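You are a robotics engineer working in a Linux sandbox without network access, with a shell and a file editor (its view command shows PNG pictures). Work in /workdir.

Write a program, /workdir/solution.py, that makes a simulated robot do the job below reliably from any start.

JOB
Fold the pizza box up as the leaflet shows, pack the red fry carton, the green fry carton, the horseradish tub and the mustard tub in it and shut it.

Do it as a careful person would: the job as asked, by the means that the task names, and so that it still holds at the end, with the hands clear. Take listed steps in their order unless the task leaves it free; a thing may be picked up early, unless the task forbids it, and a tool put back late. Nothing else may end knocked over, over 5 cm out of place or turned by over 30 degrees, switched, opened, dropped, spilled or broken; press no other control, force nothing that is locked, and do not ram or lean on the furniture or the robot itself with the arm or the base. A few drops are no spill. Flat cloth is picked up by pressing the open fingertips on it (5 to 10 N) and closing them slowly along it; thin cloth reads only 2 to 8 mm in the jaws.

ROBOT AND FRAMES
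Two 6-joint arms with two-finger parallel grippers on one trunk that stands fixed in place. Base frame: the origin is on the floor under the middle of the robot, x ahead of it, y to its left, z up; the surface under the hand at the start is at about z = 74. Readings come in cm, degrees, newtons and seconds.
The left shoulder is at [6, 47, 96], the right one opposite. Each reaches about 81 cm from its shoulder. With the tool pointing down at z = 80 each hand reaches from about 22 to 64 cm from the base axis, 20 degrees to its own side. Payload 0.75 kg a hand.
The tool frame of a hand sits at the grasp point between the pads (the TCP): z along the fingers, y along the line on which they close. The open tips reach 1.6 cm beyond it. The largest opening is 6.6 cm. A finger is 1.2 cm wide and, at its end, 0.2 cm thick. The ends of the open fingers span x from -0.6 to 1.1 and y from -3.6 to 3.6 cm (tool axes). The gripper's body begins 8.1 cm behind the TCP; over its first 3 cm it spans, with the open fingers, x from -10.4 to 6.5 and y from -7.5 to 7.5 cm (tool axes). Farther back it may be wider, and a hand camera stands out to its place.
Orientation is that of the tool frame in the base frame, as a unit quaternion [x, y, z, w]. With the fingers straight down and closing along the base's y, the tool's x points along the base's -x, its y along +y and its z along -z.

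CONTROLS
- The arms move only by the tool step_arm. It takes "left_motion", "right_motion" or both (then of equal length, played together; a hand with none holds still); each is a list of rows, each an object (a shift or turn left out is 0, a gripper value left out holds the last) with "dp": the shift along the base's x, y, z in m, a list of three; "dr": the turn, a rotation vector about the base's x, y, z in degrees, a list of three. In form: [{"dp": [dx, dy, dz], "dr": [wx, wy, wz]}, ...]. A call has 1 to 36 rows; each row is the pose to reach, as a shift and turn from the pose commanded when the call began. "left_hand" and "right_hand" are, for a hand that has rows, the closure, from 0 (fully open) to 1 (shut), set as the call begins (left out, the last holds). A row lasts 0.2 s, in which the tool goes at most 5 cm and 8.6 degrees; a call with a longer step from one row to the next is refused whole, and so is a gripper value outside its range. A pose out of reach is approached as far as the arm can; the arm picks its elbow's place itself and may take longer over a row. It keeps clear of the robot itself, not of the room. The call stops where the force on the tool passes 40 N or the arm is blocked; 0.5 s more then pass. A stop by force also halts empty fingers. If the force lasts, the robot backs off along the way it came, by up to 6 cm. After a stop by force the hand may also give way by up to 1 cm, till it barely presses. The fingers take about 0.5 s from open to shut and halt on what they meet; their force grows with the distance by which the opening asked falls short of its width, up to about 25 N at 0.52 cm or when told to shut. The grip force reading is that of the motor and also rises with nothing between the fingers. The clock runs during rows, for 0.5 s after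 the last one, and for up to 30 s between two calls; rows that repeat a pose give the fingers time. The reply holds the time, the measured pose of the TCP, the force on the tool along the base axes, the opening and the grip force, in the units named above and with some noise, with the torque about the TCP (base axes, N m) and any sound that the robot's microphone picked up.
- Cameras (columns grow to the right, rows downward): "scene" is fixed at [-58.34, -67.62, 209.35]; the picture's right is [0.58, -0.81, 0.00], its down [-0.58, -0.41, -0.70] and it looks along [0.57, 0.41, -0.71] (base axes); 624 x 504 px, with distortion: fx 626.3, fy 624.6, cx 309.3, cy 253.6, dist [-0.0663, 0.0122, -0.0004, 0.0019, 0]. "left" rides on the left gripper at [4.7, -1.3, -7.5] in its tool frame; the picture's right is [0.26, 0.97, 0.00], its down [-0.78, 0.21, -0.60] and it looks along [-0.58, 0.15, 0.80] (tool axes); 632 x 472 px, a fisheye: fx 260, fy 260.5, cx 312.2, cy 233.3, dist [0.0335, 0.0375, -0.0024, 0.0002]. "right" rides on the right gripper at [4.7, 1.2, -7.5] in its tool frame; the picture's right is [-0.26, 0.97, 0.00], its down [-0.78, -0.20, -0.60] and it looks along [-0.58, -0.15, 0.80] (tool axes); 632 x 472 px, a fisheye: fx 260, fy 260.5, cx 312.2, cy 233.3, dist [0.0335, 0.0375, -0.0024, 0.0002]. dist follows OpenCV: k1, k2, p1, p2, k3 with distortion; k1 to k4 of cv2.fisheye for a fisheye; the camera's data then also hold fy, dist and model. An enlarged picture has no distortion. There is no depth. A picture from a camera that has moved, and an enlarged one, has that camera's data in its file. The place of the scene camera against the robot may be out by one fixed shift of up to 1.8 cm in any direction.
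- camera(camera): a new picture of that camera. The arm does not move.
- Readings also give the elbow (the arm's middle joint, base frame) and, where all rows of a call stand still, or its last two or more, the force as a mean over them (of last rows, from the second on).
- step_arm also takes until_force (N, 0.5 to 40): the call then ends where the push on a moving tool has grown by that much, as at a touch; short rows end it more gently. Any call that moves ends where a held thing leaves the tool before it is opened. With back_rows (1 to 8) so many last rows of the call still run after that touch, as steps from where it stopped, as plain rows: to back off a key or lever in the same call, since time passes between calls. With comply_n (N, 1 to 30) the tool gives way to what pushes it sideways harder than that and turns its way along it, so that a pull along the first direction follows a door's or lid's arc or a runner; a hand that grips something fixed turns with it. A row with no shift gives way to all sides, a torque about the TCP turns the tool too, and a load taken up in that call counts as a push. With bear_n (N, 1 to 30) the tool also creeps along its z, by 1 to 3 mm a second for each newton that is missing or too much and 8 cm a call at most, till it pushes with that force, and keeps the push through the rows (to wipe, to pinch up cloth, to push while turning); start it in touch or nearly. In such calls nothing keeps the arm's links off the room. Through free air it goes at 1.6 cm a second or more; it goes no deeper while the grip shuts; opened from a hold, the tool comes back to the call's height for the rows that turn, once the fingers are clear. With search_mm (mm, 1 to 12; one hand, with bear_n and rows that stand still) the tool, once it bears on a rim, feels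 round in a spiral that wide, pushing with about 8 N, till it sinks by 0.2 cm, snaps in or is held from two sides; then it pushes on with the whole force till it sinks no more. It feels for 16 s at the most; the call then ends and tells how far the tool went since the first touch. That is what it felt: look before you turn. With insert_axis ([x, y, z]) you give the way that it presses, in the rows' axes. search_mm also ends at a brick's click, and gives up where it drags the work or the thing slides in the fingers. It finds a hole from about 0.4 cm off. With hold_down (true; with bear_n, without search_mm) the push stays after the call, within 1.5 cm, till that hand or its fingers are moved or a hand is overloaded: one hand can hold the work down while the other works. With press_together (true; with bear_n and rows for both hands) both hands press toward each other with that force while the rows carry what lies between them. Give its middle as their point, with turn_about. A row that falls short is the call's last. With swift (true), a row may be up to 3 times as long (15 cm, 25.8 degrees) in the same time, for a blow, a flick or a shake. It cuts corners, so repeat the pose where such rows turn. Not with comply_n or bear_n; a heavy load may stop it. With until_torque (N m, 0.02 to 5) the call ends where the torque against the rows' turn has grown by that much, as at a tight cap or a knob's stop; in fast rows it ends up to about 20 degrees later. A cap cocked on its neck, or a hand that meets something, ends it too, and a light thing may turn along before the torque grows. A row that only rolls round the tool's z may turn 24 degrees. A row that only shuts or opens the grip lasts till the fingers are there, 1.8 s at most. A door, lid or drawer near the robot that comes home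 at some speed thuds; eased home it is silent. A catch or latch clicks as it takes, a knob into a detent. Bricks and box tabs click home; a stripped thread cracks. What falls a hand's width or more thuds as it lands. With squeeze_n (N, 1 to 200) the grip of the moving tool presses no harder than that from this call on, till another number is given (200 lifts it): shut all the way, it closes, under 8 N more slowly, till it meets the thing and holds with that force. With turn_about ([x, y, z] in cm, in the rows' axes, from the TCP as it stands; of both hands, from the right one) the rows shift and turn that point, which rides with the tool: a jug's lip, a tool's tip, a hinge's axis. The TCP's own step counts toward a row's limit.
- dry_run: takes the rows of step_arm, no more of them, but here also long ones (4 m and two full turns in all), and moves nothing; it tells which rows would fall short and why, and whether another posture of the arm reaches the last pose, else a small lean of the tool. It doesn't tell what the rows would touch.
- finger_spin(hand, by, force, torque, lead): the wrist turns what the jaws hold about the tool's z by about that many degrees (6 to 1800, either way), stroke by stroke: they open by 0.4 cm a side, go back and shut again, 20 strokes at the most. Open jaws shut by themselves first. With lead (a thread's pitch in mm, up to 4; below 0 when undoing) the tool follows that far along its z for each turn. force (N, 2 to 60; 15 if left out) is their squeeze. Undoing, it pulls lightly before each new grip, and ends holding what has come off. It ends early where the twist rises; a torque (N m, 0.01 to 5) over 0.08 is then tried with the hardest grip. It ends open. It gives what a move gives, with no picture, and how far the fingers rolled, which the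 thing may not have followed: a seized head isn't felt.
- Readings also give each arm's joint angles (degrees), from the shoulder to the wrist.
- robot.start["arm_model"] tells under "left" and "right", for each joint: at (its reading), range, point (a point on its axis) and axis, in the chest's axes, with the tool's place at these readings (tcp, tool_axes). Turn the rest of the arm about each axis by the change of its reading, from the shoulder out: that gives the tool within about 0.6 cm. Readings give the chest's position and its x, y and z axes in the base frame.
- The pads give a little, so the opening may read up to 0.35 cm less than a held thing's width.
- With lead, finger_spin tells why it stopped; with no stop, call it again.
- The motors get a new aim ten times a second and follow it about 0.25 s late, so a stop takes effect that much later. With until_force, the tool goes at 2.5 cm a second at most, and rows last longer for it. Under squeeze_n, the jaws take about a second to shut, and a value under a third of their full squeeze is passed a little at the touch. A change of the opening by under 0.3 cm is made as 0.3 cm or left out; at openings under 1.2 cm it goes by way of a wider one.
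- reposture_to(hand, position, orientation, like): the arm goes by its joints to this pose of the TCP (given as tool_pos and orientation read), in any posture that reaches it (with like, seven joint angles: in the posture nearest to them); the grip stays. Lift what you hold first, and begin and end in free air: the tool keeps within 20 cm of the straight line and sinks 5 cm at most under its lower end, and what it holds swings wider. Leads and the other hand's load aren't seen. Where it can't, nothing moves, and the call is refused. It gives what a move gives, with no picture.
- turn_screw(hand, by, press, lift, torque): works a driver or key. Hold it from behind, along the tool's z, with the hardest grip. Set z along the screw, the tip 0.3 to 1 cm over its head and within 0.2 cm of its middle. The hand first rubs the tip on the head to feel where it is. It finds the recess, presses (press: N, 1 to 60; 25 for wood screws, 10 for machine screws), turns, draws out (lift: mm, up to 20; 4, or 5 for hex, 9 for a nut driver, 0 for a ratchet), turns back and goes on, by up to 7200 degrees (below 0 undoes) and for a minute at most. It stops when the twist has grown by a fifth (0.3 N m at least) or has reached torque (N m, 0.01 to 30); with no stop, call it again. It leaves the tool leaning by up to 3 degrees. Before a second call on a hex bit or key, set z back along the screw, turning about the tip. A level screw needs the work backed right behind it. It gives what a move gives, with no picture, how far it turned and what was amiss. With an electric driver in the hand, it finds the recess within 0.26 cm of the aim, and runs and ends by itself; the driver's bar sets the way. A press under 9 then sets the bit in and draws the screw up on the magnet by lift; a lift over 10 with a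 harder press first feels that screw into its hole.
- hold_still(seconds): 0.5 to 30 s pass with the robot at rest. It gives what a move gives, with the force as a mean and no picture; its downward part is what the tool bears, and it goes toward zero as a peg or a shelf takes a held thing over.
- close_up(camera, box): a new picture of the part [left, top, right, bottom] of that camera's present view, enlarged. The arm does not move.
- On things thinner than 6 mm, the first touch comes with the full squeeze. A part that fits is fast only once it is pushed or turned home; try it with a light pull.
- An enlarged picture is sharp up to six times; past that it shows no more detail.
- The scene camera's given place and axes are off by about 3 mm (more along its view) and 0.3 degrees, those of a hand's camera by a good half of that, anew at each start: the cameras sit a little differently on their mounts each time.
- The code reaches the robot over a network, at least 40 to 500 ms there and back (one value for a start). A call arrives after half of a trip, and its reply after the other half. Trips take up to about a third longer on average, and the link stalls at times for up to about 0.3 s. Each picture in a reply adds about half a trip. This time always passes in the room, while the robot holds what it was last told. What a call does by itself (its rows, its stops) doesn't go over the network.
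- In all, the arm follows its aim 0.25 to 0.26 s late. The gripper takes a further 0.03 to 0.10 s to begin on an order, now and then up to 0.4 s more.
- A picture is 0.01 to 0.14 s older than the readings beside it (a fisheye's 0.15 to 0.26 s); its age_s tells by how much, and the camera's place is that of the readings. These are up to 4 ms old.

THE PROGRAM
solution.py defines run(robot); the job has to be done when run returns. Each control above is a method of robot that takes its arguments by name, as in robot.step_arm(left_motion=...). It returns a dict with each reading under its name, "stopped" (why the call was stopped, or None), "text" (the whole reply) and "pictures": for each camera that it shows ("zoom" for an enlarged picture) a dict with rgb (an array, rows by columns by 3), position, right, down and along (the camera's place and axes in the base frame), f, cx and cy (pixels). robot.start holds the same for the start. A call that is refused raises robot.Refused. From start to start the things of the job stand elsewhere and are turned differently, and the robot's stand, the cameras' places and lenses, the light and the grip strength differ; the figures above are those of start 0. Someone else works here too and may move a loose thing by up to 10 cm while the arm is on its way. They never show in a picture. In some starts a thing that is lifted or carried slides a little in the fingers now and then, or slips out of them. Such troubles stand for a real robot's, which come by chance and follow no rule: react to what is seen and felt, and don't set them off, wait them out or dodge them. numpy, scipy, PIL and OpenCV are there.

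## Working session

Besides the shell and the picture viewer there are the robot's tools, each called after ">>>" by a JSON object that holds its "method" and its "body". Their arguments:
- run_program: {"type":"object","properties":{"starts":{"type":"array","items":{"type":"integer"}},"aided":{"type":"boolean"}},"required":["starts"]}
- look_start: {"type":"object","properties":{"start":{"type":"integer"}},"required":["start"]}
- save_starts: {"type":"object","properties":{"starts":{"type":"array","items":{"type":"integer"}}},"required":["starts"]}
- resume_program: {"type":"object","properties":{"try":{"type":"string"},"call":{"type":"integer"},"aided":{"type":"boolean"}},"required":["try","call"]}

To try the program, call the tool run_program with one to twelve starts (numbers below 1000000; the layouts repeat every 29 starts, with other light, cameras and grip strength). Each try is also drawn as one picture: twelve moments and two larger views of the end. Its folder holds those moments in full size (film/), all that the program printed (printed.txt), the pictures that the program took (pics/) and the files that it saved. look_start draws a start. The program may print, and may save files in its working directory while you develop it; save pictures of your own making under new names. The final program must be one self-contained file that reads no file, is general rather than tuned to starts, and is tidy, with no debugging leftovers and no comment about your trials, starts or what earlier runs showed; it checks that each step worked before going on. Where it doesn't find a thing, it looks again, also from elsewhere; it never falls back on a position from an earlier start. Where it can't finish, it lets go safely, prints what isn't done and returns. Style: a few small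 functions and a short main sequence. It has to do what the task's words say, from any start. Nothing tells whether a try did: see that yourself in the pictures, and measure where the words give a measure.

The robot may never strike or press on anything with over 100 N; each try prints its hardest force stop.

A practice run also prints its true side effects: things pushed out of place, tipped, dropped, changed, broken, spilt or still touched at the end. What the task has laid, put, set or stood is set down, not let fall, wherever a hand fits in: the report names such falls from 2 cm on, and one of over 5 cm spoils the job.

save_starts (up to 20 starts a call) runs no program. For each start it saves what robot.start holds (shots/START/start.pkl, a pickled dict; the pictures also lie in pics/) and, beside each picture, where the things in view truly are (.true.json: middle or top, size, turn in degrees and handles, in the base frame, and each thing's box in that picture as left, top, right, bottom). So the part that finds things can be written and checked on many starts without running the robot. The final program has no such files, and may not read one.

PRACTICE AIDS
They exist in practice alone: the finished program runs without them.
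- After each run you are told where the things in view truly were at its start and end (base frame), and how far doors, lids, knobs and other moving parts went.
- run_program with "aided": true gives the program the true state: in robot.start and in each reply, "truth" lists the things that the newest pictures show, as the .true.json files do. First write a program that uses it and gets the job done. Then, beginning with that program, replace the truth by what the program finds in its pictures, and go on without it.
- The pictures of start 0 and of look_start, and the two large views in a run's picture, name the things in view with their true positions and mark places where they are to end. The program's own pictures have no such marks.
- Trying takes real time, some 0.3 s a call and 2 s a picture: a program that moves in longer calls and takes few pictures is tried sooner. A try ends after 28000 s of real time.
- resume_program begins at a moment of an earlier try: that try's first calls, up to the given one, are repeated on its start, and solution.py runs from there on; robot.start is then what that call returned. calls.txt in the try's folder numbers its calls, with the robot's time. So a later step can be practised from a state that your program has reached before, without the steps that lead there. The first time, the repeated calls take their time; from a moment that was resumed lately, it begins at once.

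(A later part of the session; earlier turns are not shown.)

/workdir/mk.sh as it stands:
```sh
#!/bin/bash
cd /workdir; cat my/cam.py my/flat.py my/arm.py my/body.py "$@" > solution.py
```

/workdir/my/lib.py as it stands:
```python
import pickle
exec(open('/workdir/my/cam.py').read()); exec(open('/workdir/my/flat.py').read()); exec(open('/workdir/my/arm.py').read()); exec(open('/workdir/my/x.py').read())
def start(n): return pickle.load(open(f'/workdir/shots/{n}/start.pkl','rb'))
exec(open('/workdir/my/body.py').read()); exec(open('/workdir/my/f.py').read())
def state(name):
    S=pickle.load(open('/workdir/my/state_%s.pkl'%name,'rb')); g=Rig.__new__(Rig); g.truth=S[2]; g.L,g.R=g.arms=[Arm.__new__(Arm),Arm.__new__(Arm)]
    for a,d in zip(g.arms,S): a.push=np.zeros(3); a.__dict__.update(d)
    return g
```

```bash
cd /workdir/s && ls -la && cat mk.sh && cat a_geo.py b_arm.py
```

```text
total 2716
drwxr-xr-x 3 agent agent    4096 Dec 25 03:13 .
drwxr-xr-x 9 agent agent    4096 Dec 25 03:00 ..
-rw-r--r-- 1 agent agent 2687442 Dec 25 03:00 a.png
-rw-r--r-- 1 agent agent    1851 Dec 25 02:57 a_geo.py
-rw-r--r-- 1 agent agent    8429 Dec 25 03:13 b_arm.py
-rw-r--r-- 1 agent agent    3014 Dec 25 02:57 c_box.py
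-rw-r--r-- 1 agent agent    1072 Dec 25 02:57 d_cam.py
-rw-r--r-- 1 agent agent    4370 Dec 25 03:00 dev.py
-rw-r--r-- 1 agent agent    4356 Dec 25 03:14 e_move.py
-rw-r--r-- 1 agent agent    9301 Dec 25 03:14 f_fold.py
-rw-r--r-- 1 agent agent    1991 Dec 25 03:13 fake.py
-rw-r--r-- 1 agent agent     423 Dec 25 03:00 lib.py
-rwxr-xr-x 1 agent agent     209 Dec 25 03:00 mk.sh
drwxr-xr-x 2 agent agent    4096 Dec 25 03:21 st
-rw-r--r-- 1 agent agent     281 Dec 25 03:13 t.py
-rw-r--r-- 1 agent agent     393 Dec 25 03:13 x1.py
-rw-r--r-- 1 agent agent    1106 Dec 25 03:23 x2.py
#!/bin/bash
cd /workdir/s; cat a_geo.py b_arm.py c_box.py d_cam.py e_move.py f_fold.py dev.py "$@" > ../solution.py; python3 -m pyflakes ../solution.py 2>/dev/null | head; python3 -m py_compile ../solution.py
"""Folds a pizza box, packs two fry cartons and two sauce tubs in it and shuts it (cm, degrees, newtons)."""
from itertools import product

import cv2
import numpy as np
from scipy.ndimage import map_coordinates
from scipy.optimize import least_squares
from scipy.spatial.distance import cdist
from scipy.spatial.transform import Rotation

TABLE = 74.0
X, Y, Z = np.eye(3)


class Failed(Exception):
    """A step could not be done."""


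# ---------------------------------------------------------------- poses

def turn(vector):
    return cv2.Rodrigues(np.radians(np.asarray(vector, float)))[0]


def unit(vector):
    return np.asarray(vector, float) / np.linalg.norm(vector)


def pose(place=(0, 0, 0), axes=np.eye(3)):
    T = np.eye(4)
    T[:3, :3], T[:3, 3] = axes, place
    return T


def inv(T):
    return pose(-T[:3, :3].T @ T[:3, 3], T[:3, :3].T)


def carry(T, points):
    return np.asarray(points, float) @ T[:3, :3].T + T[:3, 3]


def gap(A, B):
    """The shift and the turn that lead from pose A to pose B."""
    return np.r_[B[:3, 3] - A[:3, 3], Rotation.from_matrix(B[:3, :3] @ A[:3, :3].T).as_rotvec(degrees=True)]


def nudge(T, step):
    return pose(T[:3, 3] + step[:3], turn(step[3:]) @ T[:3, :3])


def shifted(T, shift):
    return pose(T[:3, 3] + shift, T[:3, :3])


def arc(radius, angle, along=0.0):
    """A point in a crease's frame: x is the panel lying flat, z its inner side, y runs along the crease."""
    return np.array([radius * np.cos(np.radians(angle)), along, radius * np.sin(np.radians(angle))])


def hand(tip, pointing, closing, offset=0.0):
    """The tool pose that has the fingertip at tool y = offset on the given point."""
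    z = unit(pointing)
    y = unit(closing - z * np.dot(closing, z))
    axes = np.array([np.cross(y, z), y, z]).T
    return pose(tip - axes @ (0.27, offset, 1.6), axes)


# ---------------------------------------------------------------- arms

JOINTS = [0, 1, 3, 4, 5, 6]
UPPER, FORE, TOOL = np.array([5.95, 0, 30]), 30.0, 20.0
FRICTION = np.array([0.3, 0.5, 0.45, 0.17, 0.18, 0.33])
STIFFNESS = np.array([100.0, 400, 400, 30, 65, 18])
SAG = np.array([0, 0.9, 0.45, 0, 0, 0])
OPEN = 6.6
FINGER = np.array([(.3, .3, 1, .6), (.3, .55, -.1, .8), (-.2, .85, -1.4, .9), (.9, .85, -1.4, .9), (-.7, 1.3, -3.2, 1.1),
                   (1.3, 1.3, -3.2, 1.1), (-1.2, 1.7, -5.5, 1.4), (1.6, 1.7, -5.5, 1.4)])
PALM = np.array([(x, y, -9, 1.9) for x in (-2.2, 1.4) for y in (-6, -3, 0, 3, 6)] + [
    (5, 0, -7.6, 1.7), (-5.5, 0, -11.5, 1.8), (-9, 0, -11.8, 3), (0, 0, -12, 3), (0, 0, -16, 3.5), (0, 0, -20, 3.6)])
FINGERS = 2 * len(FINGER)


class Arm:
    """Kinematics of one arm, with what has been learnt of its reading errors and its sag."""

    def __init__(self, name, start):
        model, camera = start['arm_model'][name], start['pictures'][name]
        self.name, self.sign = name, (-1 if name == 'left' else 1)
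        self.shoulder = np.add(model['point'][1], start['chest position'])
        self.limits = np.array(model['range'])[JOINTS]
        self.q = np.array(model['at'])[JOINTS]
        self.goal = self.q.copy()
        self.error = np.zeros(15)
        self.bias, self.slack, self.push = -SAG, np.zeros(6), np.zeros(3)
        self.width, self.force, self.adrift = OPEN, np.zeros(3), False
        self.sent = pose(self.chain(self.q + self.bias)[0][:3, 3], np.diag([-1.0, 1, -1]))
        self.mount = inv(self.chain(self.q)[0]) @ camera_pose(camera)

    def chain(self, q):
        """The tool's pose, the joints' axes and a point on each."""
        upper = turn(Z * self.sign * q[0]) @ turn(Y * q[1])
        fore = upper @ turn(Y * q[2]) @ turn(Z * self.sign * q[3])
        tool = fore @ turn(Y * q[4]) @ turn(Z * self.sign * q[5])
        elbow = self.shoulder + upper @ UPPER
        wrist = elbow + FORE * fore[:, 2]
        axes = [Z * self.sign, upper[:, 1], upper[:, 1], fore[:, 2] * self.sign, fore[:, 1], tool[:, 2] * self.sign]
        return pose(wrist + TOOL * tool[:, 2], tool), np.array(axes), np.array([self.shoulder] * 2 + [elbow] + [wrist] * 3)

    def tool(self, q=None, error=None):
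        error = self.error if error is None else error
        return shifted(self.chain((self.q if q is None else q) + error[:6])[0], error[6:9])

    def eye(self, q=None, error=None):
        error = self.error if error is None else error
        return self.tool(q, error) @ self.mount @ pose(error[9:12], turn(error[12:]))

    def solve(self, T, near=None, margin=1.5):
        """The joint readings for a tool pose, or None where it is out of reach."""
        wrist = T[:3, 3] - TOOL * T[:3, 2] - self.error[6:9] - self.shoulder
        upper, crook = np.linalg.norm(UPPER), np.arctan2(UPPER[0], UPPER[2])
        cosine = (wrist @ wrist - upper ** 2 - FORE ** 2) / (2 * upper * FORE)
        if abs(cosine) > np.cos(np.radians(3.5 * margin)):
            return None
        bend, swing = np.arccos(cosine), np.arctan2(wrist[1], wrist[0])
        rise = np.arctan2(np.hypot(*wrist[:2]), wrist[2]) - np.arctan2(FORE * np.sin(bend), upper + FORE * cosine) - crook
        M = (turn(Z * np.degrees(swing)) @ turn(Y * np.degrees(rise + bend + crook))).T @ T[:3, :3]
        found = [np.degrees([self.sign * swing, rise, bend + crook, self.sign * np.arctan2(s * M[1, 2], s * M[0, 2]),
                             s * np.arccos(np.clip(M[2, 2], -1, 1)), self.sign * np.arctan2(s * M[2, 1], -s * M[2, 0])])
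                 - self.error[:6] for s in (1, -1)]
        q = found[0] if near is None else min(found, key=lambda q: abs(q[3] - near[3]))
        return q if np.all((q > self.limits[:, 0] + margin) & (q < self.limits[:, 1] - margin)) else None

    def spheres(self, q=None, width=None):
        """Fingers, hand and forearm as spheres (x, y, z, radius), the fingers first."""
        T, _, points = self.chain((self.goal if q is None else q) + self.error[:6])
        finger = FINGER + [0, (self.width if width is None else width) / 2, 0, 0]
        parts = np.r_[finger, finger * [1, -1, 1, 1], PALM]
        fore = points[3] + np.linspace(0.15, 1, 7)[:, None] * (points[2] - points[3])
        return np.c_[np.r_[carry(T, parts[:, :3]), fore] + self.error[6:9], np.r_[parts[:, 3], [3.6] * 7]]

    def plan(self, way, speed=3.0, spin=6.0):
        """Steps (joint readings, push) through tool poses, each of which may come paired with a push."""
        T0, push0, q, steps = self.tool(self.goal), self.push, self.goal, []
        for stop in way:
            T, push = stop if isinstance(stop, tuple) else (stop, np.zeros(3))
            d = gap(T0, T)
            n = int(np.ceil(max(np.linalg.norm(d[:3]) / speed, np.linalg.norm(d[3:]) / spin, np.linalg.norm(push - push0) / 3, 0.1)))
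            for share in np.arange(1, n + 1) / n:
                last, q = q, self.solve(nudge(T0, d * share), q)
                if q is None or np.abs(q - last).max() > 60:
                    raise Failed(f'the {self.name} arm cannot reach {T[:3, 3].round()}')
                steps.append((q, push0 + (push - push0) * share))
            T0, push0 = T, push
        return steps

    def rows(self, steps):
        """Rows for step_arm that lead the joints by their sag, their friction and the strain of the push."""
        rows, first = [], self.sent
        for q, self.push in steps:
            self.slack = np.clip(self.slack + (q - self.goal) / 0.1, -1, 1)
            self.goal = q
            T, axes, points = self.chain(q)
            strain = np.cross(axes, carry(T, 1.6 * Z) - points) @ self.push / STIFFNESS
            self.sent = self.chain(q + self.bias + FRICTION * self.slack + strain)[0]
            d = gap(first, self.sent)
            rows.append({'dp': (d[:3] / 100).tolist(), 'dr': d[3:].tolist()})
        return rows

    def learn(self):
        self.bias = self.bias + np.clip(self.goal - self.q, -1, 1)
        self.goal = self.q.copy()


class Rig:
    """The robot's calls, keeping both arms' state up to date."""

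    def __init__(self, robot):
        self.robot = robot
        self.arms = [Arm(name, robot.start) for name in ('left', 'right')]
        self.note(robot.start)

    def other(self, arm):
        return self.arms[arm is self.arms[0]]

    def note(self, reply):
        for arm in self.arms:
            arm.q = np.array(reply[arm.name + '_joint angles'])[JOINTS]
            arm.force = np.array(reply[arm.name + '_wrist_force'])
            arm.width = reply[arm.name + '_finger_gap']
        return reply

    def look(self, camera):
        return self.robot.camera(camera=camera)['pictures'][camera]

    def play(self, paths, grips={}, rest=0, **options):
        """Runs planned steps of one or both arms; tells whether they ran to their end."""
        count = max(map(len, paths.values())) + rest
        for first in range(0, count, 36):
            for arm, steps in paths.items():
                options[arm.name + '_motion'] = arm.rows((steps + steps[-1:] * count)[first:min(count, first + 36)])
                if arm in grips:
                    options[arm.name + '_hand'] = float(np.clip(1 - grips[arm] / OPEN, 0, 1))
            reply = self.note(self.robot.step_arm(**options))
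            if reply['stopped']:
                for arm in paths:
                    arm.goal, arm.sent, arm.push, arm.adrift = arm.q.copy(), arm.chain(arm.q)[0], np.zeros(3), True
                return False
        return True

    def move(self, arm, way, speed=3.0, spin=6.0, grip=None, **options):
        return self.play({arm: arm.plan(way, speed, spin)}, {} if grip is None else {arm: grip}, **options)

    def resume(self, arm):
        """A stop leaves the commanded pose unknown; this sets it anew, in free air."""
        arm.rows([(arm.q, np.zeros(3))])
        self.note(self.robot.reposture_to(hand=arm.name, position=arm.sent[:3, 3].tolist(),
                                          orientation=Rotation.from_matrix(arm.sent[:3, :3]).as_quat().tolist()))
        arm.adrift = False

    def settle(self, arm, T, within=0.12):
        """Brings the tool onto T in free air by its readings."""
        for _ in range(2):
            arm.learn()
            if np.linalg.norm(arm.tool()[:3, 3] - T[:3, 3]) < within:
                return
            self.move(arm, [T], rest=1)
        arm.learn()
```

```bash
cd /workdir/s && cat c_box.py d_cam.py e_move.py f_fold.py
```

```text
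# ---------------------------------------------------------------- the box
# Its frame: the middle of the floor, y towards the lid, the front at -y; a side s is +1 or -1 along x.

def both(half):
    return half + [(-x, y) for x, y in half[::-1]]


CARD, WALL = 0.28, 5.32
PANELS = {  # name: (parent, a point of the crease, the way from the crease into the panel, outline lying flat)
    'floor': (None, None, None, both([(9.15, -9.65), (9.15, 9.65)])),
    'front': ('floor', (0, -9.65), -Y, both([(9.25, -9.65), (9.25, -14.96)])),
    'top': ('front', (0, -14.96), -Y, both([(9.1, -14.96), (8.92, -15.64)])),
    'inner': ('top', (0, -15.64), -Y, both([(8.9, -15.64), (8.6, -20.85)])),
    'back': ('floor', (0, 9.65), Y, both([(9.15, 9.65), (9.15, 14.96)])),
    'lid': ('back', (0, 14.96), Y, both([(8.8, 14.96), (8.8, 33.26)])),
    'flap': ('lid', (0, 33.26), Y, both([(8.24, 33.26), (7.06, 37.77)]))}
for _s in (1, -1):
    PANELS['side', _s] = ('floor', (9.15 * _s, 0), X * _s, [(x * _s, y) for x, y in [(9.15, -9.4), (14.47, -9.4), (14.47, 9.4), (9.15, 9.4)]])
    PANELS['wing', _s] = ('lid', (8.7 * _s, 24), X * _s, [(x * _s, y) for x, y in [
        (8.7, 15.35), (10.05, 16.1), (11.25, 17.15), (12.27, 18.65), (13.22, 20.55), (13.22, 30.88), (8.7, 32.66)]])
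    for _name, _e in (('front ear', -1), ('back ear', 1)):
        PANELS[_name, _s] = (('side', _s), (9.15 * _s, 9.32 * _e), Y * _e, [(x * _s, y * _e) for x, y in [
            (9.5, 9.32), (14.28, 9.32), (14.28, 13.3), (13.3, 15.35), (9.5, 15.35)]])


def filled(outline, step=1.0):
    """Points that cover a flat outline."""
    outline = np.array(outline, np.float32)
    grid = product(*[np.linspace(lo, hi, int((hi - lo) / step) + 2) for lo, hi in zip(outline.min(0), outline.max(0))])
    return np.array([(x, y, CARD / 2) for x, y in grid if cv2.pointPolygonTest(outline, (float(x), float(y)), True) > -0.3])


SHEETS = {name: filled(panel[3]) for name, panel in PANELS.items()}


class Box:
    """Where the box stands and how far each crease is folded."""

    def __init__(self, place, angles=()):
        self.place = np.array(place, float)
        self.angles = {**dict.fromkeys(PANELS, 0.0), **dict(angles)}

    def bent(self, angles):
        return Box(self.place, {**self.angles, **angles})

    def frame(self, name='floor'):
        """Carries a panel from its place on the flat blank to where it is now."""
        if name == 'floor':
            return pose((*self.place[:2], TABLE), turn(Z * self.place[2]))
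        return self.crease(name) @ pose(axes=turn(-Y * self.angles[name])) @ inv(flat_crease(name))

    def crease(self, name, along=0.0):
        return self.frame(PANELS[name][0]) @ flat_crease(name) @ pose(Y * along)

    def points(self, skip=()):
        return np.concatenate([carry(self.frame(name), sheet) for name, sheet in SHEETS.items() if name not in skip])


def flat_crease(name):
    _, point, out, _ = PANELS[name]
    return pose((*point, CARD / 2), np.array([out, np.cross(Z, out), Z]).T)


# ---------------------------------------------------------------- pictures

def camera_pose(picture):
    return pose(picture['position'], Rotation.from_matrix(np.array([picture['right'], picture['down'], picture['along']]).T).as_matrix())


def project(picture, eye, points):
    """The pixels of points, seen from the camera pose eye."""
    x, y, z = np.moveaxis(carry(inv(eye), points), -1, 0)
    k = picture.get('dist')
    if picture.get('model') == 'fisheye':
        r = np.hypot(x, y) + 1e-9
        angle = np.arctan2(r, z)
        scale = angle * np.polyval([*k[::-1], 1], angle ** 2) / r
        u, v = x * scale, y * scale
    else:
        u, v = x / np.maximum(z, 1e-3), y / np.maximum(z, 1e-3)
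        if k is not None:
            r2 = u * u + v * v
            scale = np.polyval([k[4], k[1], k[0], 1], r2)
            u, v = u * scale + 2 * k[2] * u * v + k[3] * (r2 + 2 * u * u), v * scale + k[2] * (r2 + 2 * v * v) + 2 * k[3] * u * v
    return np.stack([picture['cx'] + picture['f'] * u, picture['cy'] + picture.get('fy', picture['f']) * v], -1)


# ---------------------------------------------------------------- choosing postures and getting there

PLATFORM = np.array([(17.5, y, z) for y in range(-56, 57, 3) for z in (79, 83)] + [(8, 0, z) for z in range(84, 140, 3)], float)


def room(rig, arm, q, things, width=None, first=0, alone=False):
    """The least distance of the arm's spheres, from the given one on, to table, things and the other arm."""
    own = arm.spheres(q, width)
    part = own[first:]
    least = min((part[:, 2] - part[:, 3]).min() - TABLE, (cdist(part[:, :3], np.r_[things, PLATFORM]) - part[:, 3:]).min())
    if alone:
        return least
    other = rig.other(arm).spheres()
    return min(least, (cdist(own[:, :3], other[:, :3]) - own[:, 3:] - other[:, 3]).min() - 1)


def trial(arm, poses):
    """The joint readings at a row of poses, or None where the arm cannot follow it with ease."""
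    readings = [arm.solve(poses[0], margin=5)]
    for A, B in zip(poses, poses[1:]):
        q, d = readings[-1], gap(A, B)
        n = 1 + int(np.linalg.norm(d[3:]) / 9)
        for k in range(1, n + 1):
            if q is not None:
                last, q = q, arm.solve(nudge(A, d * k / n), q, 5)
                if q is not None and np.abs(q - last).max() > 45:
                    return None
        readings.append(q)
    return None if readings[-1] is None else np.array(readings)


def choose(rig, arms, options, poses, things, cost=lambda *option: 0, alone=False):
    """The arm and option whose poses are in reach, with room around the hand, and at the least cost."""
    found = []
    for arm, option in product(arms, options):
        readings = trial(arm, poses(*option))
        if readings is not None:
            stretch = max(0, 50 - readings[:, 2].min()) / 10 + max(0, 25 - np.abs(readings[:, 4]).min()) / 5 \
                + max(0, np.abs(readings[:, 5]).max() - 145) / 8
            found.append((cost(*option) + stretch + np.abs(readings[0] - arm.goal).max() / 200, arm, option, readings))
    best = None
    for price, arm, option, readings in sorted(found, key=lambda entry: entry[0]):
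        if best is None or price < best[0]:
            least = min(room(rig, arm, q, things, OPEN, FINGERS, alone) for q in readings)
            price += 3 * max(0, 2 - least)
            if least > 0 and (best is None or price < best[0]):
                best = price, arm, option
    if best is None:
        raise Failed('no posture reaches the work')
    return best[1:]


def joint_path(arm, stops):
    path = []
    for a, b in zip(stops, stops[1:]):
        marks = [arm.tool(a + (b - a) * share) for share in np.linspace(0, 1, 7)]
        steps = np.array([gap(A, B) for A, B in zip(marks, marks[1:])])
        n = int(np.ceil(6 * max(np.linalg.norm(steps[:, :3], axis=1).max() / 3.5, np.linalg.norm(steps[:, 3:], axis=1).max() / 7.2, 0.01)))
        path += [a + (b - a) * k / n for k in range(1, n + 1)]
    return path


def travel(rig, arm, T, things, grip=None, exact=True):
    """Goes through free air to T, lifting or drawing in on the way as far as is needed."""
    if arm.adrift:
        rig.resume(arm)
    here, there = arm.tool(arm.goal), arm.solve(T)
    if there is None:
        raise Failed(f'the {arm.name} arm cannot reach {T[:3, 3].round()}')
    width = max(arm.width, grip or 0)
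    wanted = min(2.5, room(rig, arm, arm.goal, things, width), room(rig, arm, there, things, width)) - 0.3
    best = None
    for up, over, inward in sorted(product((0, 4, 9, 16), (0, 4, 9, 16), (0, 10, 20)), key=sum):
        stops = [arm.solve(shifted(A, Z * lift + inward * unit((arm.shoulder - A[:3, 3]) * (1, 1, 0))), near)
                 for A, lift, near in ((here, up, arm.goal), (T, over, there))]
        if all(q is not None for q in stops):
            path = joint_path(arm, [arm.goal, *stops, there])
            least = min(room(rig, arm, q, things, width) for q in path)
            if best is None or least > best[0]:
                best = least, path
            if least > wanted:
                break
    if best is None or best[0] < min(0, wanted):
        raise Failed(f'the {arm.name} arm has no free way')
    if not rig.play({arm: [(q, np.zeros(3)) for q in best[1]]}, {} if grip is None else {arm: grip}):
        raise Failed(f'the {arm.name} arm was stopped on its way')
    if exact:
        rig.settle(arm, T)


# ---------------------------------------------------------------- folding

FLIPS = (1, -1)


def astride(H, tip, elevation, offset, flip, tilt=0):
    """A hand across the crease H that comes from the given elevation; offset > 0 means its outer finger's tip."""
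    return H @ hand(tip, -arc(1, elevation, np.tan(np.radians(tilt))), flip * arc(1, elevation - 90), flip * offset)


def endwise(H, radius, angle, end, flip):
    """A hand that points along the crease H from the given end, with the panel at this angle between its fingers."""
    return H @ hand(arc(radius, angle), -end * Y, flip * arc(1, angle + 90))


def around(rig, box):
    return np.r_[box.points(), clutter(rig)]


def hold(rig, arm, box, spots, away, press=15):
    """Presses the floor down with the shut fingers, the hand as far towards away (box axes) as can be."""
    B = box.frame()
    things = around(rig, box.bent({('side', s): 90 for s in FLIPS}))

    def at(spot, bearing, lean, flip, height=0.4):
        back = turn(Z * bearing) @ X
        return B @ hand(np.array([*spot, height]), -Z - np.tan(np.radians(lean)) * back, flip * np.cross(Z, back))

    def cost(spot, bearing, lean, flip):
        T = inv(B) @ at(spot, bearing, lean, flip)
        return lean / 15 - (carry(T, PALM[:, :3]) @ away - PALM[:, 3]).min() / 2

    options = product(spots, range(0, 360, 15), (15, 25, 35, 45, 55), FLIPS)
    _, option = choose(rig, [arm], list(options), lambda *o: [at(*o), at(*o, 7)], things, cost, alone=True)
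    print('hold', option)
    travel(rig, arm, at(*option, 2.5), around(rig, box), grip=0)
    rig.move(arm, [at(*option, 0.9), (at(*option), -Z * press)], speed=1)


def lift_off(rig, arm, height=8):
    T = arm.tool()
    rig.move(arm, [shifted(T, 0.3 * Z), shifted(T, height * Z)])


def pry(rig, arm, name, length, alongs):
    """Breaks a flat crease: one fingertip presses beside it, the other grips the panel's edge, and the hand rocks."""
    box, level, down = observe(rig), 88.5, -15 * Z

    def at(along, flip, tilt, elevation, width=OPEN, height=CARD / 2):
        return astride(box.crease(name, along), np.array([length + 0.6 - OPEN, 0, height]), elevation, -width / 2, flip, tilt)

    _, option = choose(rig, [arm], list(product(alongs, FLIPS, range(-20, 21, 5))),
                       lambda *o: [at(*o, level, height=3), at(*o, 85), at(*o, 110), at(*o, 132), at(*o, 132, height=2)],
                       around(rig, box), lambda along, flip, tilt: abs(tilt) / 5 + alongs.index(along) / 2)
    print('pry', name, option)

    def rock(start, end, width):
        return [(at(*option, elevation, width), down) for elevation in np.linspace(start, end, 2 + int(abs(end - start) / 4))[1:]]

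    for _ in range(4):
        travel(rig, arm, at(*option, level, height=2), around(rig, box), grip=OPEN)
        rig.move(arm, [at(*option, level, height=0.5), (at(*option, level), down)], speed=1)
        for top in (104, 130):
            rig.move(arm, [(at(*option, level, 6.1), down)], grip=4.6, squeeze_n=7.5, rest=6)
            outer = carry(inv(box.crease(name)) @ arm.tool(), (0.27, option[1] * arm.width / 2, 1.6))[0]
            held = arm.width > length + 0.1 and rig.move(arm, rock(level, top, arm.width), speed=2, spin=5, rest=8)
            tell(rig, 'pry', top, arm.width, outer.round(2), held)
            if not held:
                break
            if top < 130:
                rig.move(arm, [(at(*option, top), down)] * 2 + rock(top, level, OPEN), speed=2, spin=5, grip=OPEN)
        T = arm.tool()
        rig.move(arm, [T, T, shifted(T, 2 * Z)], grip=OPEN)
        if held:
            return
        level += 0.8 if outer > length else -0.8
        box = observe(rig)
    raise Failed('a panel would not come off the table')


def raise_side(rig, arm, s):
    name = 'side', s
    pry(rig, arm, name, WALL, [-3 * s, -5 * s, -7 * s])
    box = observe(rig)
    start = box.angles[name]

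    def at(along, flip, tilt, tip):
        return astride(box.crease(name, along), tip, 90, OPEN / 2, flip, tilt)

    beside = arc(WALL, start) + (0.6, 0, -0.9)
    _, option = choose(rig, [arm], list(product((-3 * s, -5 * s, -7 * s), FLIPS, range(-20, 21, 5))),
                       lambda *o: [at(*o, tip) for tip in (beside + 3 * Z, beside, arc(5, 90), arc(5, 150))], around(rig, box),
                       lambda along, flip, tilt: abs(tilt) / 5 + abs(along) / 4)

    def pushing(angle):
        tip = arc(WALL, angle) - (0.06, 0, 0.9) if angle < 90 else arc(4.5, angle) + arc(CARD / 2, angle - 90)
        across = 1 + 0.03 * angle
        inward = 1 + across * np.tan(np.radians(60 - angle)) if angle < 60 else 0
        return at(*option, tip), box.crease(name)[:3, :3] @ (arc(across, angle + 90) - arc(inward, angle))

    travel(rig, arm, at(*option, beside + 2 * Z), around(rig, box), grip=OPEN, exact=False)
    rig.move(arm, [at(*option, beside)])
    rig.settle(arm, at(*option, beside))
    rig.move(arm, [pushing(angle) for angle in np.linspace(start, 146, 20)], speed=1, rest=14)
    tell(rig, 'top')
    rig.move(arm, [at(*option, arc(4.6, angle)) for angle in np.linspace(135, 70, 5)] + [at(*option, np.array([1.8, 0, 7]))], speed=1.5)
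    tell(rig, 'side up')


def lift_by(rig, arm, name, edge, bends, alongs):
    """Pinches the panel name, whose edge has been prised up, and leads it through the given (crease: angle) bends."""
    box = observe(rig)

    def at(along, flip, angles, back=0.0, out=0.0):
        H = box.bent(angles).crease(name, along) @ pose(axes=turn(-Y * angles[name]))
        return astride(H, np.array([edge - 2 + back, 0, -out]), 0, 0, flip)

    _, option = choose(rig, [arm], list(product(alongs, FLIPS)), lambda *o: [at(*o, bends[0], 3, 0.4)] + [at(*o, b) for b in bends[::3]],
                       around(rig, box), lambda along, flip: alongs.index(along) / 2)
    print('lift', option)
    travel(rig, arm, at(*option, bends[0], 3, 0.4), around(rig, box), grip=OPEN)
    rig.move(arm, [at(*option, bends[0], 0, 0.4)], speed=1.5)
    rig.move(arm, [at(*option, bends[0])], grip=0, squeeze_n=12, rest=6)
    tell(rig, 'pinched', arm.width)
    for part in np.array_split(bends[1:], 3):
        rig.move(arm, [at(*option, b) for b in part], speed=1.5)
        tell(rig, 'lift', arm.width)
    rig.note(rig.robot.hold_still(seconds=2))
    return lambda angles, back=0.0, out=0.0: at(*option, angles, back, out)


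def raise_front(rig, arm):
    pry(rig, arm, 'inner', 5.15, [0, -2, 2])
    bends = [{'front': 90 * k, 'top': 22 - 8 * k, 'inner': 33 - 12 * k} for k in np.linspace(0, 1, 13)]
    at = lift_by(rig, arm, 'inner', 5.15, bends, [0, -3, 3, -5, 5])
    back = [{'front': a, 'top': 12, 'inner': 18} for a in np.linspace(85, 55, 5)]
    rig.move(arm, [at(b) for b in back])
    rig.move(arm, [at(back[-1])] * 2 + [at(back[-1], 4)], grip=4)
    tell(rig, 'front up')


def roll_front(rig, arm):
    box = observe(rig)
    H = box.crease('front')

    def jaws(along, flip, fold, back=0.0):
        """One fingertip on the upright front wall, the other on the inner wall folded this far."""
        bent = box.bent({'front': 90, 'top': fold / 2, 'inner': fold / 2})
        upper = carry(inv(H) @ bent.crease('inner'), arc(3.5, fold / 2) + arc(CARD / 2, fold / 2 - 90))
        lower = np.array([CARD / 2, 0, np.interp(fold, (60, 180), (3.0, 2.0))])
        elevation = np.degrees(np.arctan2(lower[0] - upper[0], upper[2] - lower[2]))
        return astride(H, (upper + lower) / 2 + (back, along, 0), elevation, 0, flip), np.linalg.norm(upper - lower)

    folds = (60, 85, 105, 125, 145, 165, 180)
    _, option = choose(rig, [arm], list(product((0, -3, 3), FLIPS)),
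                       lambda *o: [jaws(*o, 60, 9)[0]] + [jaws(*o, fold)[0] for fold in folds], around(rig, box), lambda along, flip: abs(along) / 4)
    T, width = jaws(*option, 60, 9)
    travel(rig, arm, T, around(rig, box), grip=width)
    for fold in folds:
        T, width = jaws(*option, fold)
        rig.move(arm, [T], speed=1.5, grip=width, squeeze_n=200)
        tell(rig, 'fold', fold, arm.width, round(width, 2))
    rig.move(arm, [T], grip=0, rest=8)
    tell(rig, 'squeezed', arm.width, rig.robot.last['text'][-300:])
    rig.move(arm, [T, T, T, shifted(T, 6 * Z)], grip=4)
    tell(rig, 'rolled')


def fold_ear(rig, arm, name):
    box = observe(rig)
    upright = box.bent({PANELS[name][0]: 90})
    end = np.sign(upright.crease(name)[2, 1])
    H = upright.crease(name, 3.2 * end)
    _, (flip,) = choose(rig, [arm], [(1,), (-1,)], lambda flip: [endwise(H, 3.4, a, end, flip) for a in (0, 50, 100, 150)], around(rig, box))
    now = box.crease(name, 3.2 * end)
    over = endwise(H, 3.4, 0, end, flip)
    over = shifted(over, now[:3, 3] - H[:3, 3])
    travel(rig, arm, shifted(over, 3 * Z), around(rig, box), grip=3)
    rig.move(arm, [over])
    rig.move(arm, [endwise(H, 3.4, 0, end, flip)], grip=0, squeeze_n=10, rest=5)
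    tell(rig, 'ear pinched', arm.width)
    rig.move(arm, [endwise(H, 3.4, a, end, flip) for a in np.linspace(0, 155, 23)[1:]], spin=7.5, rest=12)
    tell(rig, 'ear top', arm.width)
    rig.move(arm, [endwise(H, 3.4, a, end, flip) for a in np.linspace(155, 90, 10)[1:]], spin=7.5)
    T = endwise(H, 3.4, 90, end, flip)
    rig.move(arm, [T, T, T, shifted(T, 4 * Z)], grip=2.5)
    tell(rig, 'ear in')
```

```bash
cd /workdir/s && cat dev.py x1.py x2.py fake.py lib.py
```

```text
import pickle, os, time
np.set_printoptions(precision=2,suppress=True,linewidth=200)
NAMES={'front':'front wall','top':'wall top','inner':'inner wall','back':'back wall','lid':'lid','flap':'lid flap'}
for _s,_w in ((1,'right'),(-1,'left')):
    NAMES['side',_s]=_w+' side'; NAMES['wing',_s]=_w+' lid wing'; NAMES['front ear',_s]=_w+' front ear'; NAMES['back ear',_s]=_w+' back ear'
SHORT={k:(k if isinstance(k,str) else {'side':'S','wing':'W','front ear':'FE','back ear':'BE'}[k[0]]+'+-'[k[1]<0]) for k in NAMES}
class Spy:
    def __init__(s,robot,truth=None):
        s.r=robot; s.start=robot.start; s.Refused=robot.Refused; s.truth=truth or {}; s.n=0; s.see(robot.start)
    def see(s,r):
        for t in r.get('truth',[]): s.truth[t['name'].replace('pizza box ','')]=t
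        if 'clock' in r: s.clock=r['clock']; s.last=r
        if r.get('stopped'): print('STOP',r['stopped'][:110])
        for k in ('sound','sounds'):
            if r.get(k): print('SOUND',r[k])
        return r
    def __getattr__(s,k):
        def f(**kw):
            s.n+=1; return s.see(getattr(s.r,k)(**kw))
        return f
def truebox(rig):
    t=rig.robot.truth; b=t['pizza box']
    return Box((*b['centre'][:2],b['yaw']),{k:t[v]['now'] for k,v in NAMES.items() if v in t})
def tell(rig,tag,*more):
    b=rig.robot.truth['pizza box']; a=truebox(rig).angles
    print(f"[{rig.robot.n} {rig.robot.clock:.0f}s]",tag,*more,'|',*b['centre'],b['yaw'],b['tilt'] or '',*[f"{SHORT[k]}={v:.0f}" for k,v in a.items() if abs(v)>1.5])
def tip(arm,H,off=0): return carry(inv(H),carry(arm.tool(),(0.27,off,1.6)))
def key(robot):
    return '%.0f_%.0f'%tuple(10*np.array(robot.start['pictures']['scene']['position'][:2]))
def save(rig,name,extra=None):
    pickle.dump([[dict(a.__dict__) for a in rig.arms],rig.robot.truth,extra],open(f'/workdir/s/st/{name}_{rig.key}.pkl','wb')); print('saved',name,rig.key,'at call',rig.robot.n)
def load(robot,name,k):
    S=pickle.load(open(f'/workdir/s/st/{name}_{k}.pkl','rb')); rig=Rig.__new__(Rig); rig.robot=Spy(robot,S[1]); rig.key=k
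    rig.arms=[Arm.__new__(Arm),Arm.__new__(Arm)]
    for a,d in zip(rig.arms,S[0]): a.__dict__.update(d)
    rig.extra=S[2]
    if 'left_tool_pos' in robot.start: rig.note(robot.start)
    return rig
def begin(robot):
    rig=Rig(Spy(robot)); rig.key='%.0f_%.0f'%tuple(rig.robot.truth['pizza box']['centre'][:2]); return rig
def snap(rig,c=(0,0,3),r=17):
    if not hasattr(rig,'scene'): rig.scene=rig.look('scene')
    P=carry(truebox(rig).frame(),c); uv=project(rig.scene,camera_pose(rig.scene),P); s=rig.scene['f']*r/np.linalg.norm(P-rig.scene['position'])
    return rig.robot.close_up(camera='scene',box=[int(max(0,uv[0]-s*1.24)),int(max(0,uv[1]-s)),int(min(623,uv[0]+s*1.24)),int(min(503,uv[1]+s))])['pictures']['zoom']
def clutter(rig):
    P=[np.zeros((0,3))]
    for k,t in rig.robot.truth.items():
        if 'carton' in k or 'tub' in k:
            w,l,h=t['size']; P.append(carry(pose(t['centre'],turn(Z*t['yaw'])),[(x,y,h/2) for x in np.linspace(-w/2,w/2,4) for y in np.linspace(-l/2,l/2,7)]))
    return np.concatenate(P)
_old={}
exec(open('/workdir/my/cam.py').read()+open('/workdir/my/flat.py').read(),_old)
PRIOR = np.array([1, 1, 1, 3, 3, 4, .7, .7, .5, .15, .15, .15, .17, .17, .17])
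def dev_calib(rig):
    B=truebox(rig).frame(); views={a:[] for a in rig.arms}
    def rep(a,pic=None):
        pic=rig.look(a.name) if pic is None else pic
        C=inv(B)@a.eye(); R,t,n,rms=_old['fit'](pic,C[:3,:3],C[:3,3],reach=(30,20,12,7,4,3))
        if n<50: print('bad view',n); return
        views[a].append((a.q.copy(),B@pose(t,R))); m=inv(a.mount)
        res=lambda e: np.concatenate([gap(a.eye(q,e)@m,C@m)/[.06,.06,.06,.15,.15,.15] for q,C in views[a]]+[e/PRIOR])
        a.error=least_squares(res,a.error,loss='soft_l1',f_scale=2).x
    for a in rig.arms: rep(a,rig.robot.start['pictures'][a.name])
    x=min(B[0,3]-6,38); DOWN=np.diag([-1.,1,-1]); L,R=rig.arms; y=carry(B,(0,8,0))[1]
    for (pl,rl),(pr,rr) in zip([((x,y+19,86),(0,0,-60)),((x+2,y+19,84),(-30,0,0)),((x+6,y+17,85),(0,0,-130))],[((x,y-15,86),(0,0,70)),((x,y-11,84),(30,0,0)),((x+3,y-15,85),(0,0,130))]):
        rig.play({L:L.plan([pose(pl,turn(rl)@DOWN)]),R:R.plan([pose(pr,turn(rr)@DOWN)])},rest=1)
        for a in rig.arms: rep(a)
    for a in rig.arms: a.learn(); print(a.name,a.error)
def observe(rig,*a,**k): return truebox(rig)
def run(robot):
    rig=begin(robot); L,R=rig.arms
    dev_calib(rig); save(rig,'c')
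    hold(rig,R,observe(rig),[(0,4),(3,4),(0,6),(3,6)],Y); tell(rig,'held')
    for s in (1,-1): raise_side(rig,L,s)
    save(rig,'s')
    for s in (1,-1): fold_ear(rig,L,('front ear',s))
    save(rig,'e')
    raise_front(rig,L)
    save(rig,'f'); snap(rig)
    roll_front(rig,L)
    save(rig,'r'); snap(rig)
def run(robot):
    rig=begin(robot); L,R=rig.arms
    dev_calib(rig)
    hold(rig,R,observe(rig),[(0,4),(3,4),(0,6),(3,6)],Y)
    for s,tilt in ((1,0),(-1,10)):
      for e,A,S in [(88,0,7.5),(88,4,7.5),(88,8,7.5),(88,12,7.5),(88,8,4),(88,4,12),(87,8,7.5),(89,8,7.5),(88,0,15)]:
        flip=1
        box=observe(rig); H=box.crease(('side',s),-7*s); F=-15*Z-A*H[:3,0]
        at=lambda el=e,height=CARD/2,w=OPEN: astride(H,np.array([WALL+0.6-OPEN,0,height]),el,-w/2,flip,tilt)
        try:
            travel(rig,L,at(e,2),around(rig,box),grip=OPEN)
            rig.move(L,[at(e,0.5),(at(),-15*Z)],speed=1)
            a,b=tip(L,H,-flip*3.3),tip(L,H,flip*3.3)
            rig.move(L,[(at(w=6.0),F)],grip=4.6,squeeze_n=S,rest=6); w=L.width; c=tip(L,H,flip*w/2); f=H[:3,:3].T@L.force
            rig.move(L,[(at(e+k,w=w),F) for k in (1,2,4,6,8)],rest=2)
            print(s,e,A,S,a[[0,2]],b[[0,2]],'gap',w,c[[0,2]],f.round(),'->',L.width,truebox(rig).angles['side',s])
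            rig.move(L,[(at(e+8),-10*Z),at(e+4),at(e+2,1),at(e,2.5)],grip=OPEN)
        except Failed as x: print(x)
    lift_off(rig,R)
"""Offline stand-in: perfect arm, box that does what is expected."""
import pickle,json,glob,sys
exec(open('/workdir/solution.py').read())
class Fake:
    class Refused(Exception): pass
    def __init__(s,n):
        s.start=pickle.load(open(f'/workdir/shots/{n}/start.pkl','rb')); T={}
        for f in glob.glob(f'/workdir/shots/{n}/pics/*.true.json'):
            for t in json.load(open(f))['things']: T[t['name']]=t
        s.start['truth']=list(T.values()); s.clock=0; s.rig=None
    def reply(s):
        r={'stopped':None,'text':'','clock':s.clock}
        for a in s.rig.arms:
            q=np.zeros(7); q[JOINTS]=a.goal; r[a.name+'_joint angles']=q; r[a.name+'_wrist_force']=[0,0,0]; r[a.name+'_finger_gap']=a.width
        return r
    def step_arm(s,**k):
        for a in s.rig.arms:
            if a.name+'_hand' in k: a.width=5.9 if k.get('squeeze_n')==7.5 else OPEN*(1-k[a.name+'_hand'])
            rows=k.get(a.name+'_motion'); P,R=np.zeros(3),np.eye(3)
            for r in rows or []:
                d=np.linalg.norm(np.array(r['dp'])-P)*100; w=np.degrees(np.linalg.norm(Rotation.from_matrix(turn(r['dr'])@R.T).as_rotvec()))
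                if d>5 or w>8.6: print('ROW TOO LONG',d,w)
                P,R=np.array(r['dp']),turn(r['dr'])
            if rows: n=len(rows)
        s.clock+=0.2*n+0.8; return s.reply()
    def hold_still(s,seconds): s.clock+=seconds; return s.reply()
_begin=begin
def begin(robot):
    rig=_begin(robot); robot.rig=rig; return rig
def dev_calib(rig): pass
def snap(*a,**k): pass
def save(*a,**k): pass
def tell(*a): pass
_pry=pry
def pry(rig,arm,name,*a):
    _pry(rig,arm,name,*a); rig.robot.truth.setdefault(NAMES[name],{})['now']=22
for n in sys.argv[1:]:
    t=time.time(); f=Fake(n)
    try: run(f); print(n,'ok',round(f.clock),'cpu',round(time.time()-t,1))
    except Failed as e:
        import traceback; print(n,'FAILED',e,[(x.name,x.lineno) for x in traceback.extract_tb(e.__traceback__)][2:],[a.goal.round() for a in f.rig.arms])
import pickle,time,json,glob
for f in ('a_geo','b_arm','c_box','d_cam','e_move'): exec(open(f'/workdir/s/{f}.py').read())
np.set_printoptions(precision=2,suppress=True,linewidth=200)
def start(n): return pickle.load(open(f'/workdir/shots/{n}/start.pkl','rb'))
def things(n):
    T={}
    for f in glob.glob(f'/workdir/shots/{n}/pics/*.true.json'):
        for t in json.load(open(f))['things']: T[t['name']]=t
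    return T
```

```bash
cd /workdir && ls; ls start0/pics; ls my; ls runs | tail -20; cat shots/5/pics/*scene*.true.json | head -c 6000
```

```text
__pycache__
mk.sh
my
pics
runs
s
shots
solution.py
start0
000_left.json
000_left.png
000_right.json
000_right.png
000_scene.json
000_scene.png
a.png
arm.py
arm0.py
body.py
cam.py
e1.py
e10.py
e2.py
e3.py
e4.py
e5.py
e6.py
e7.py
e8.py
e9.py
f.py
fitdata.pkl
flat.py
geo.py
handpics.pkl
lib.py
m0.png
m1.png
mont.py
rect.py
rect_raw.png
state_a5.pkl
state_b5.pkl
state_c5.pkl
state_w5.pkl
t1.py
t10.py
t11.py
t12.py
t2.py
t3.py
t4.py
t5.py
t6.py
t7.py
t8.py
t9.py
x.py
026_start5
027_start5
028_start5
029_start5
030_start1
030_start4
030_start5
030_start7
031_start24
031_start5
031_start7
032_start24
032_start5
032_start9
033_start5
033_start7
033_start9
034_start24
034_start5
034_start7
{"time_s": 0.0, "things": [{"name": "pizza box", "centre": [41.1, 10.1, 74.1], "size": [18.3, 19.3, 0.3], "yaw": -168.0, "tilt": 0, "foot_top_z": [74.0, 74.3], "box": [265, 266, 375, 343]}, {"name": "red fry carton", "centre": [51.9, -34.3, 75.2], "size": [5.4, 11.8, 2.4], "yaw": -29.0, "tilt": 0, "foot_top_z": [74.0, 76.4], "box": [314, 170, 360, 198]}, {"name": "pizza box inside", "top": [41.2, 9.9, 74.3], "size": [15.6, 15.6], "yaw": -168.0}, {"name": "green fry carton", "centre": [68.0, -22.2, 75.2], "size": [5.4, 11.8, 2.4], "yaw": 116.0, "tilt": 0, "foot_top_z": [74.0, 76.4], "box": [236, 184, 284, 205]}, {"name": "horseradish tub", "centre": [34.0, 35.9, 75.3], "size": [5.1, 5.1, 2.7], "yaw": -116.0, "tilt": 0, "foot_top_z": [74.0, 76.7], "box": [298, 398, 335, 437]}, {"name": "mustard tub", "centre": [47.6, 41.4, 75.3], "size": [5.1, 5.1, 2.7], "yaw": 103.0, "tilt": 0, "foot_top_z": [74.0, 76.7], "box": [191, 401, 229, 440]}, {"name": "pizza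 box front wall", "centre": [38.6, 22.1, 74.1], "moves": "turns", "axis": [0.98, 0.2, 0.0], "pivot": [39.2, 19.5, 74.1], "now": -0.0, "shut_open": [90.0, 0.0], "box": [258, 333, 373, 367]}, {"name": "pizza box wall top", "centre": [38.0, 25.1, 74.1], "moves": "turns", "axis": [0.98, 0.2, 0.0], "pivot": [38.1, 24.7, 74.1], "now": -0.0, "shut_open": [90.0, 0.0], "box": [260, 355, 370, 369]}, {"name": "pizza box inner wall", "centre": [37.4, 27.9, 74.1], "handles": [[37.0, 29.7, 74.1]], "moves": "turns", "axis": [0.98, 0.2, 0.0], "pivot": [37.9, 25.4, 74.1], "now": -0.0, "shut_open": [90.0, 0.0], "box": [255, 359, 370, 395]}, {"name": "pizza box left front ear", "centre": [50.2, 24.5, 74.1], "handles": [[48.7, 26.5, 74.1]], "moves": "turns", "axis": [0.98, 0.2, 0.0], "pivot": [50.9, 21.6, 74.1], "now": -0.0, "shut_open": [90.0, 0.0], "box": [230, 328, 264, 358]}, {"name": "pizza box right front ear", "centre": [27.1, 19.6, 74.1], "handles": [[27.0, 21.9, 74.1]], "moves": "turns", "axis": [0.98, 0.2, 0.0], "pivot": [27.6, 16.8, 74.1], "now": -0.0, "shut_open": [90.0, 0.0], "box": [373, 341, 404, 371]}, {"name": "pizza box right back ear", "centre": [32.1, -4.3, 74.1], "handles": [[33.0, -6.5, 74.1]], "moves": "turns", "axis": [-0.98, -0.2, 0.0], "pivot": [31.4, -1.5, 74.1], "now": 0.0, "shut_open": [90.0, 0.0], "box": [377, 257, 401, 276]}, {"name": "pizza box left side", "centre": [52.7, 12.5, 74.1], "moves": "turns", "axis": [0.2, -0.98, 0.0], "pivot": [50.1, 11.9, 74.1], "now": 0.0, "shut_open": [90.0, 0.0], "box": [235, 265, 284, 332]}, {"name": "pizza box right lid wing", "centre": [35.6, -16.1, 74.1], "handles": [[34.3, -17.6, 74.1]], "moves": "turns", "axis": [-0.2, 0.98, 0.0], "pivot": [37.6, -15.3, 74.1], "now": 0.0, "shut_open": [90.0, 0.0], "box": [374, 215, 395,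 257]}, {"name": "pizza box right side", "centre": [29.6, 7.6, 74.1], "moves": "turns", "axis": [-0.2, 0.98, 0.0], "pivot": [32.2, 8.2, 74.1], "now": 0.0, "shut_open": [90.0, 0.0], "box": [373, 275, 405, 345]}, {"name": "pizza box back wall", "centre": [43.7, -2.0, 74.1], "moves": "turns", "axis": [-0.98, -0.2, 0.0], "pivot": [43.1, 0.6, 74.1], "now": -0.0, "shut_open": [90.0, 0.0], "box": [284, 251, 375, 274]}]}
```

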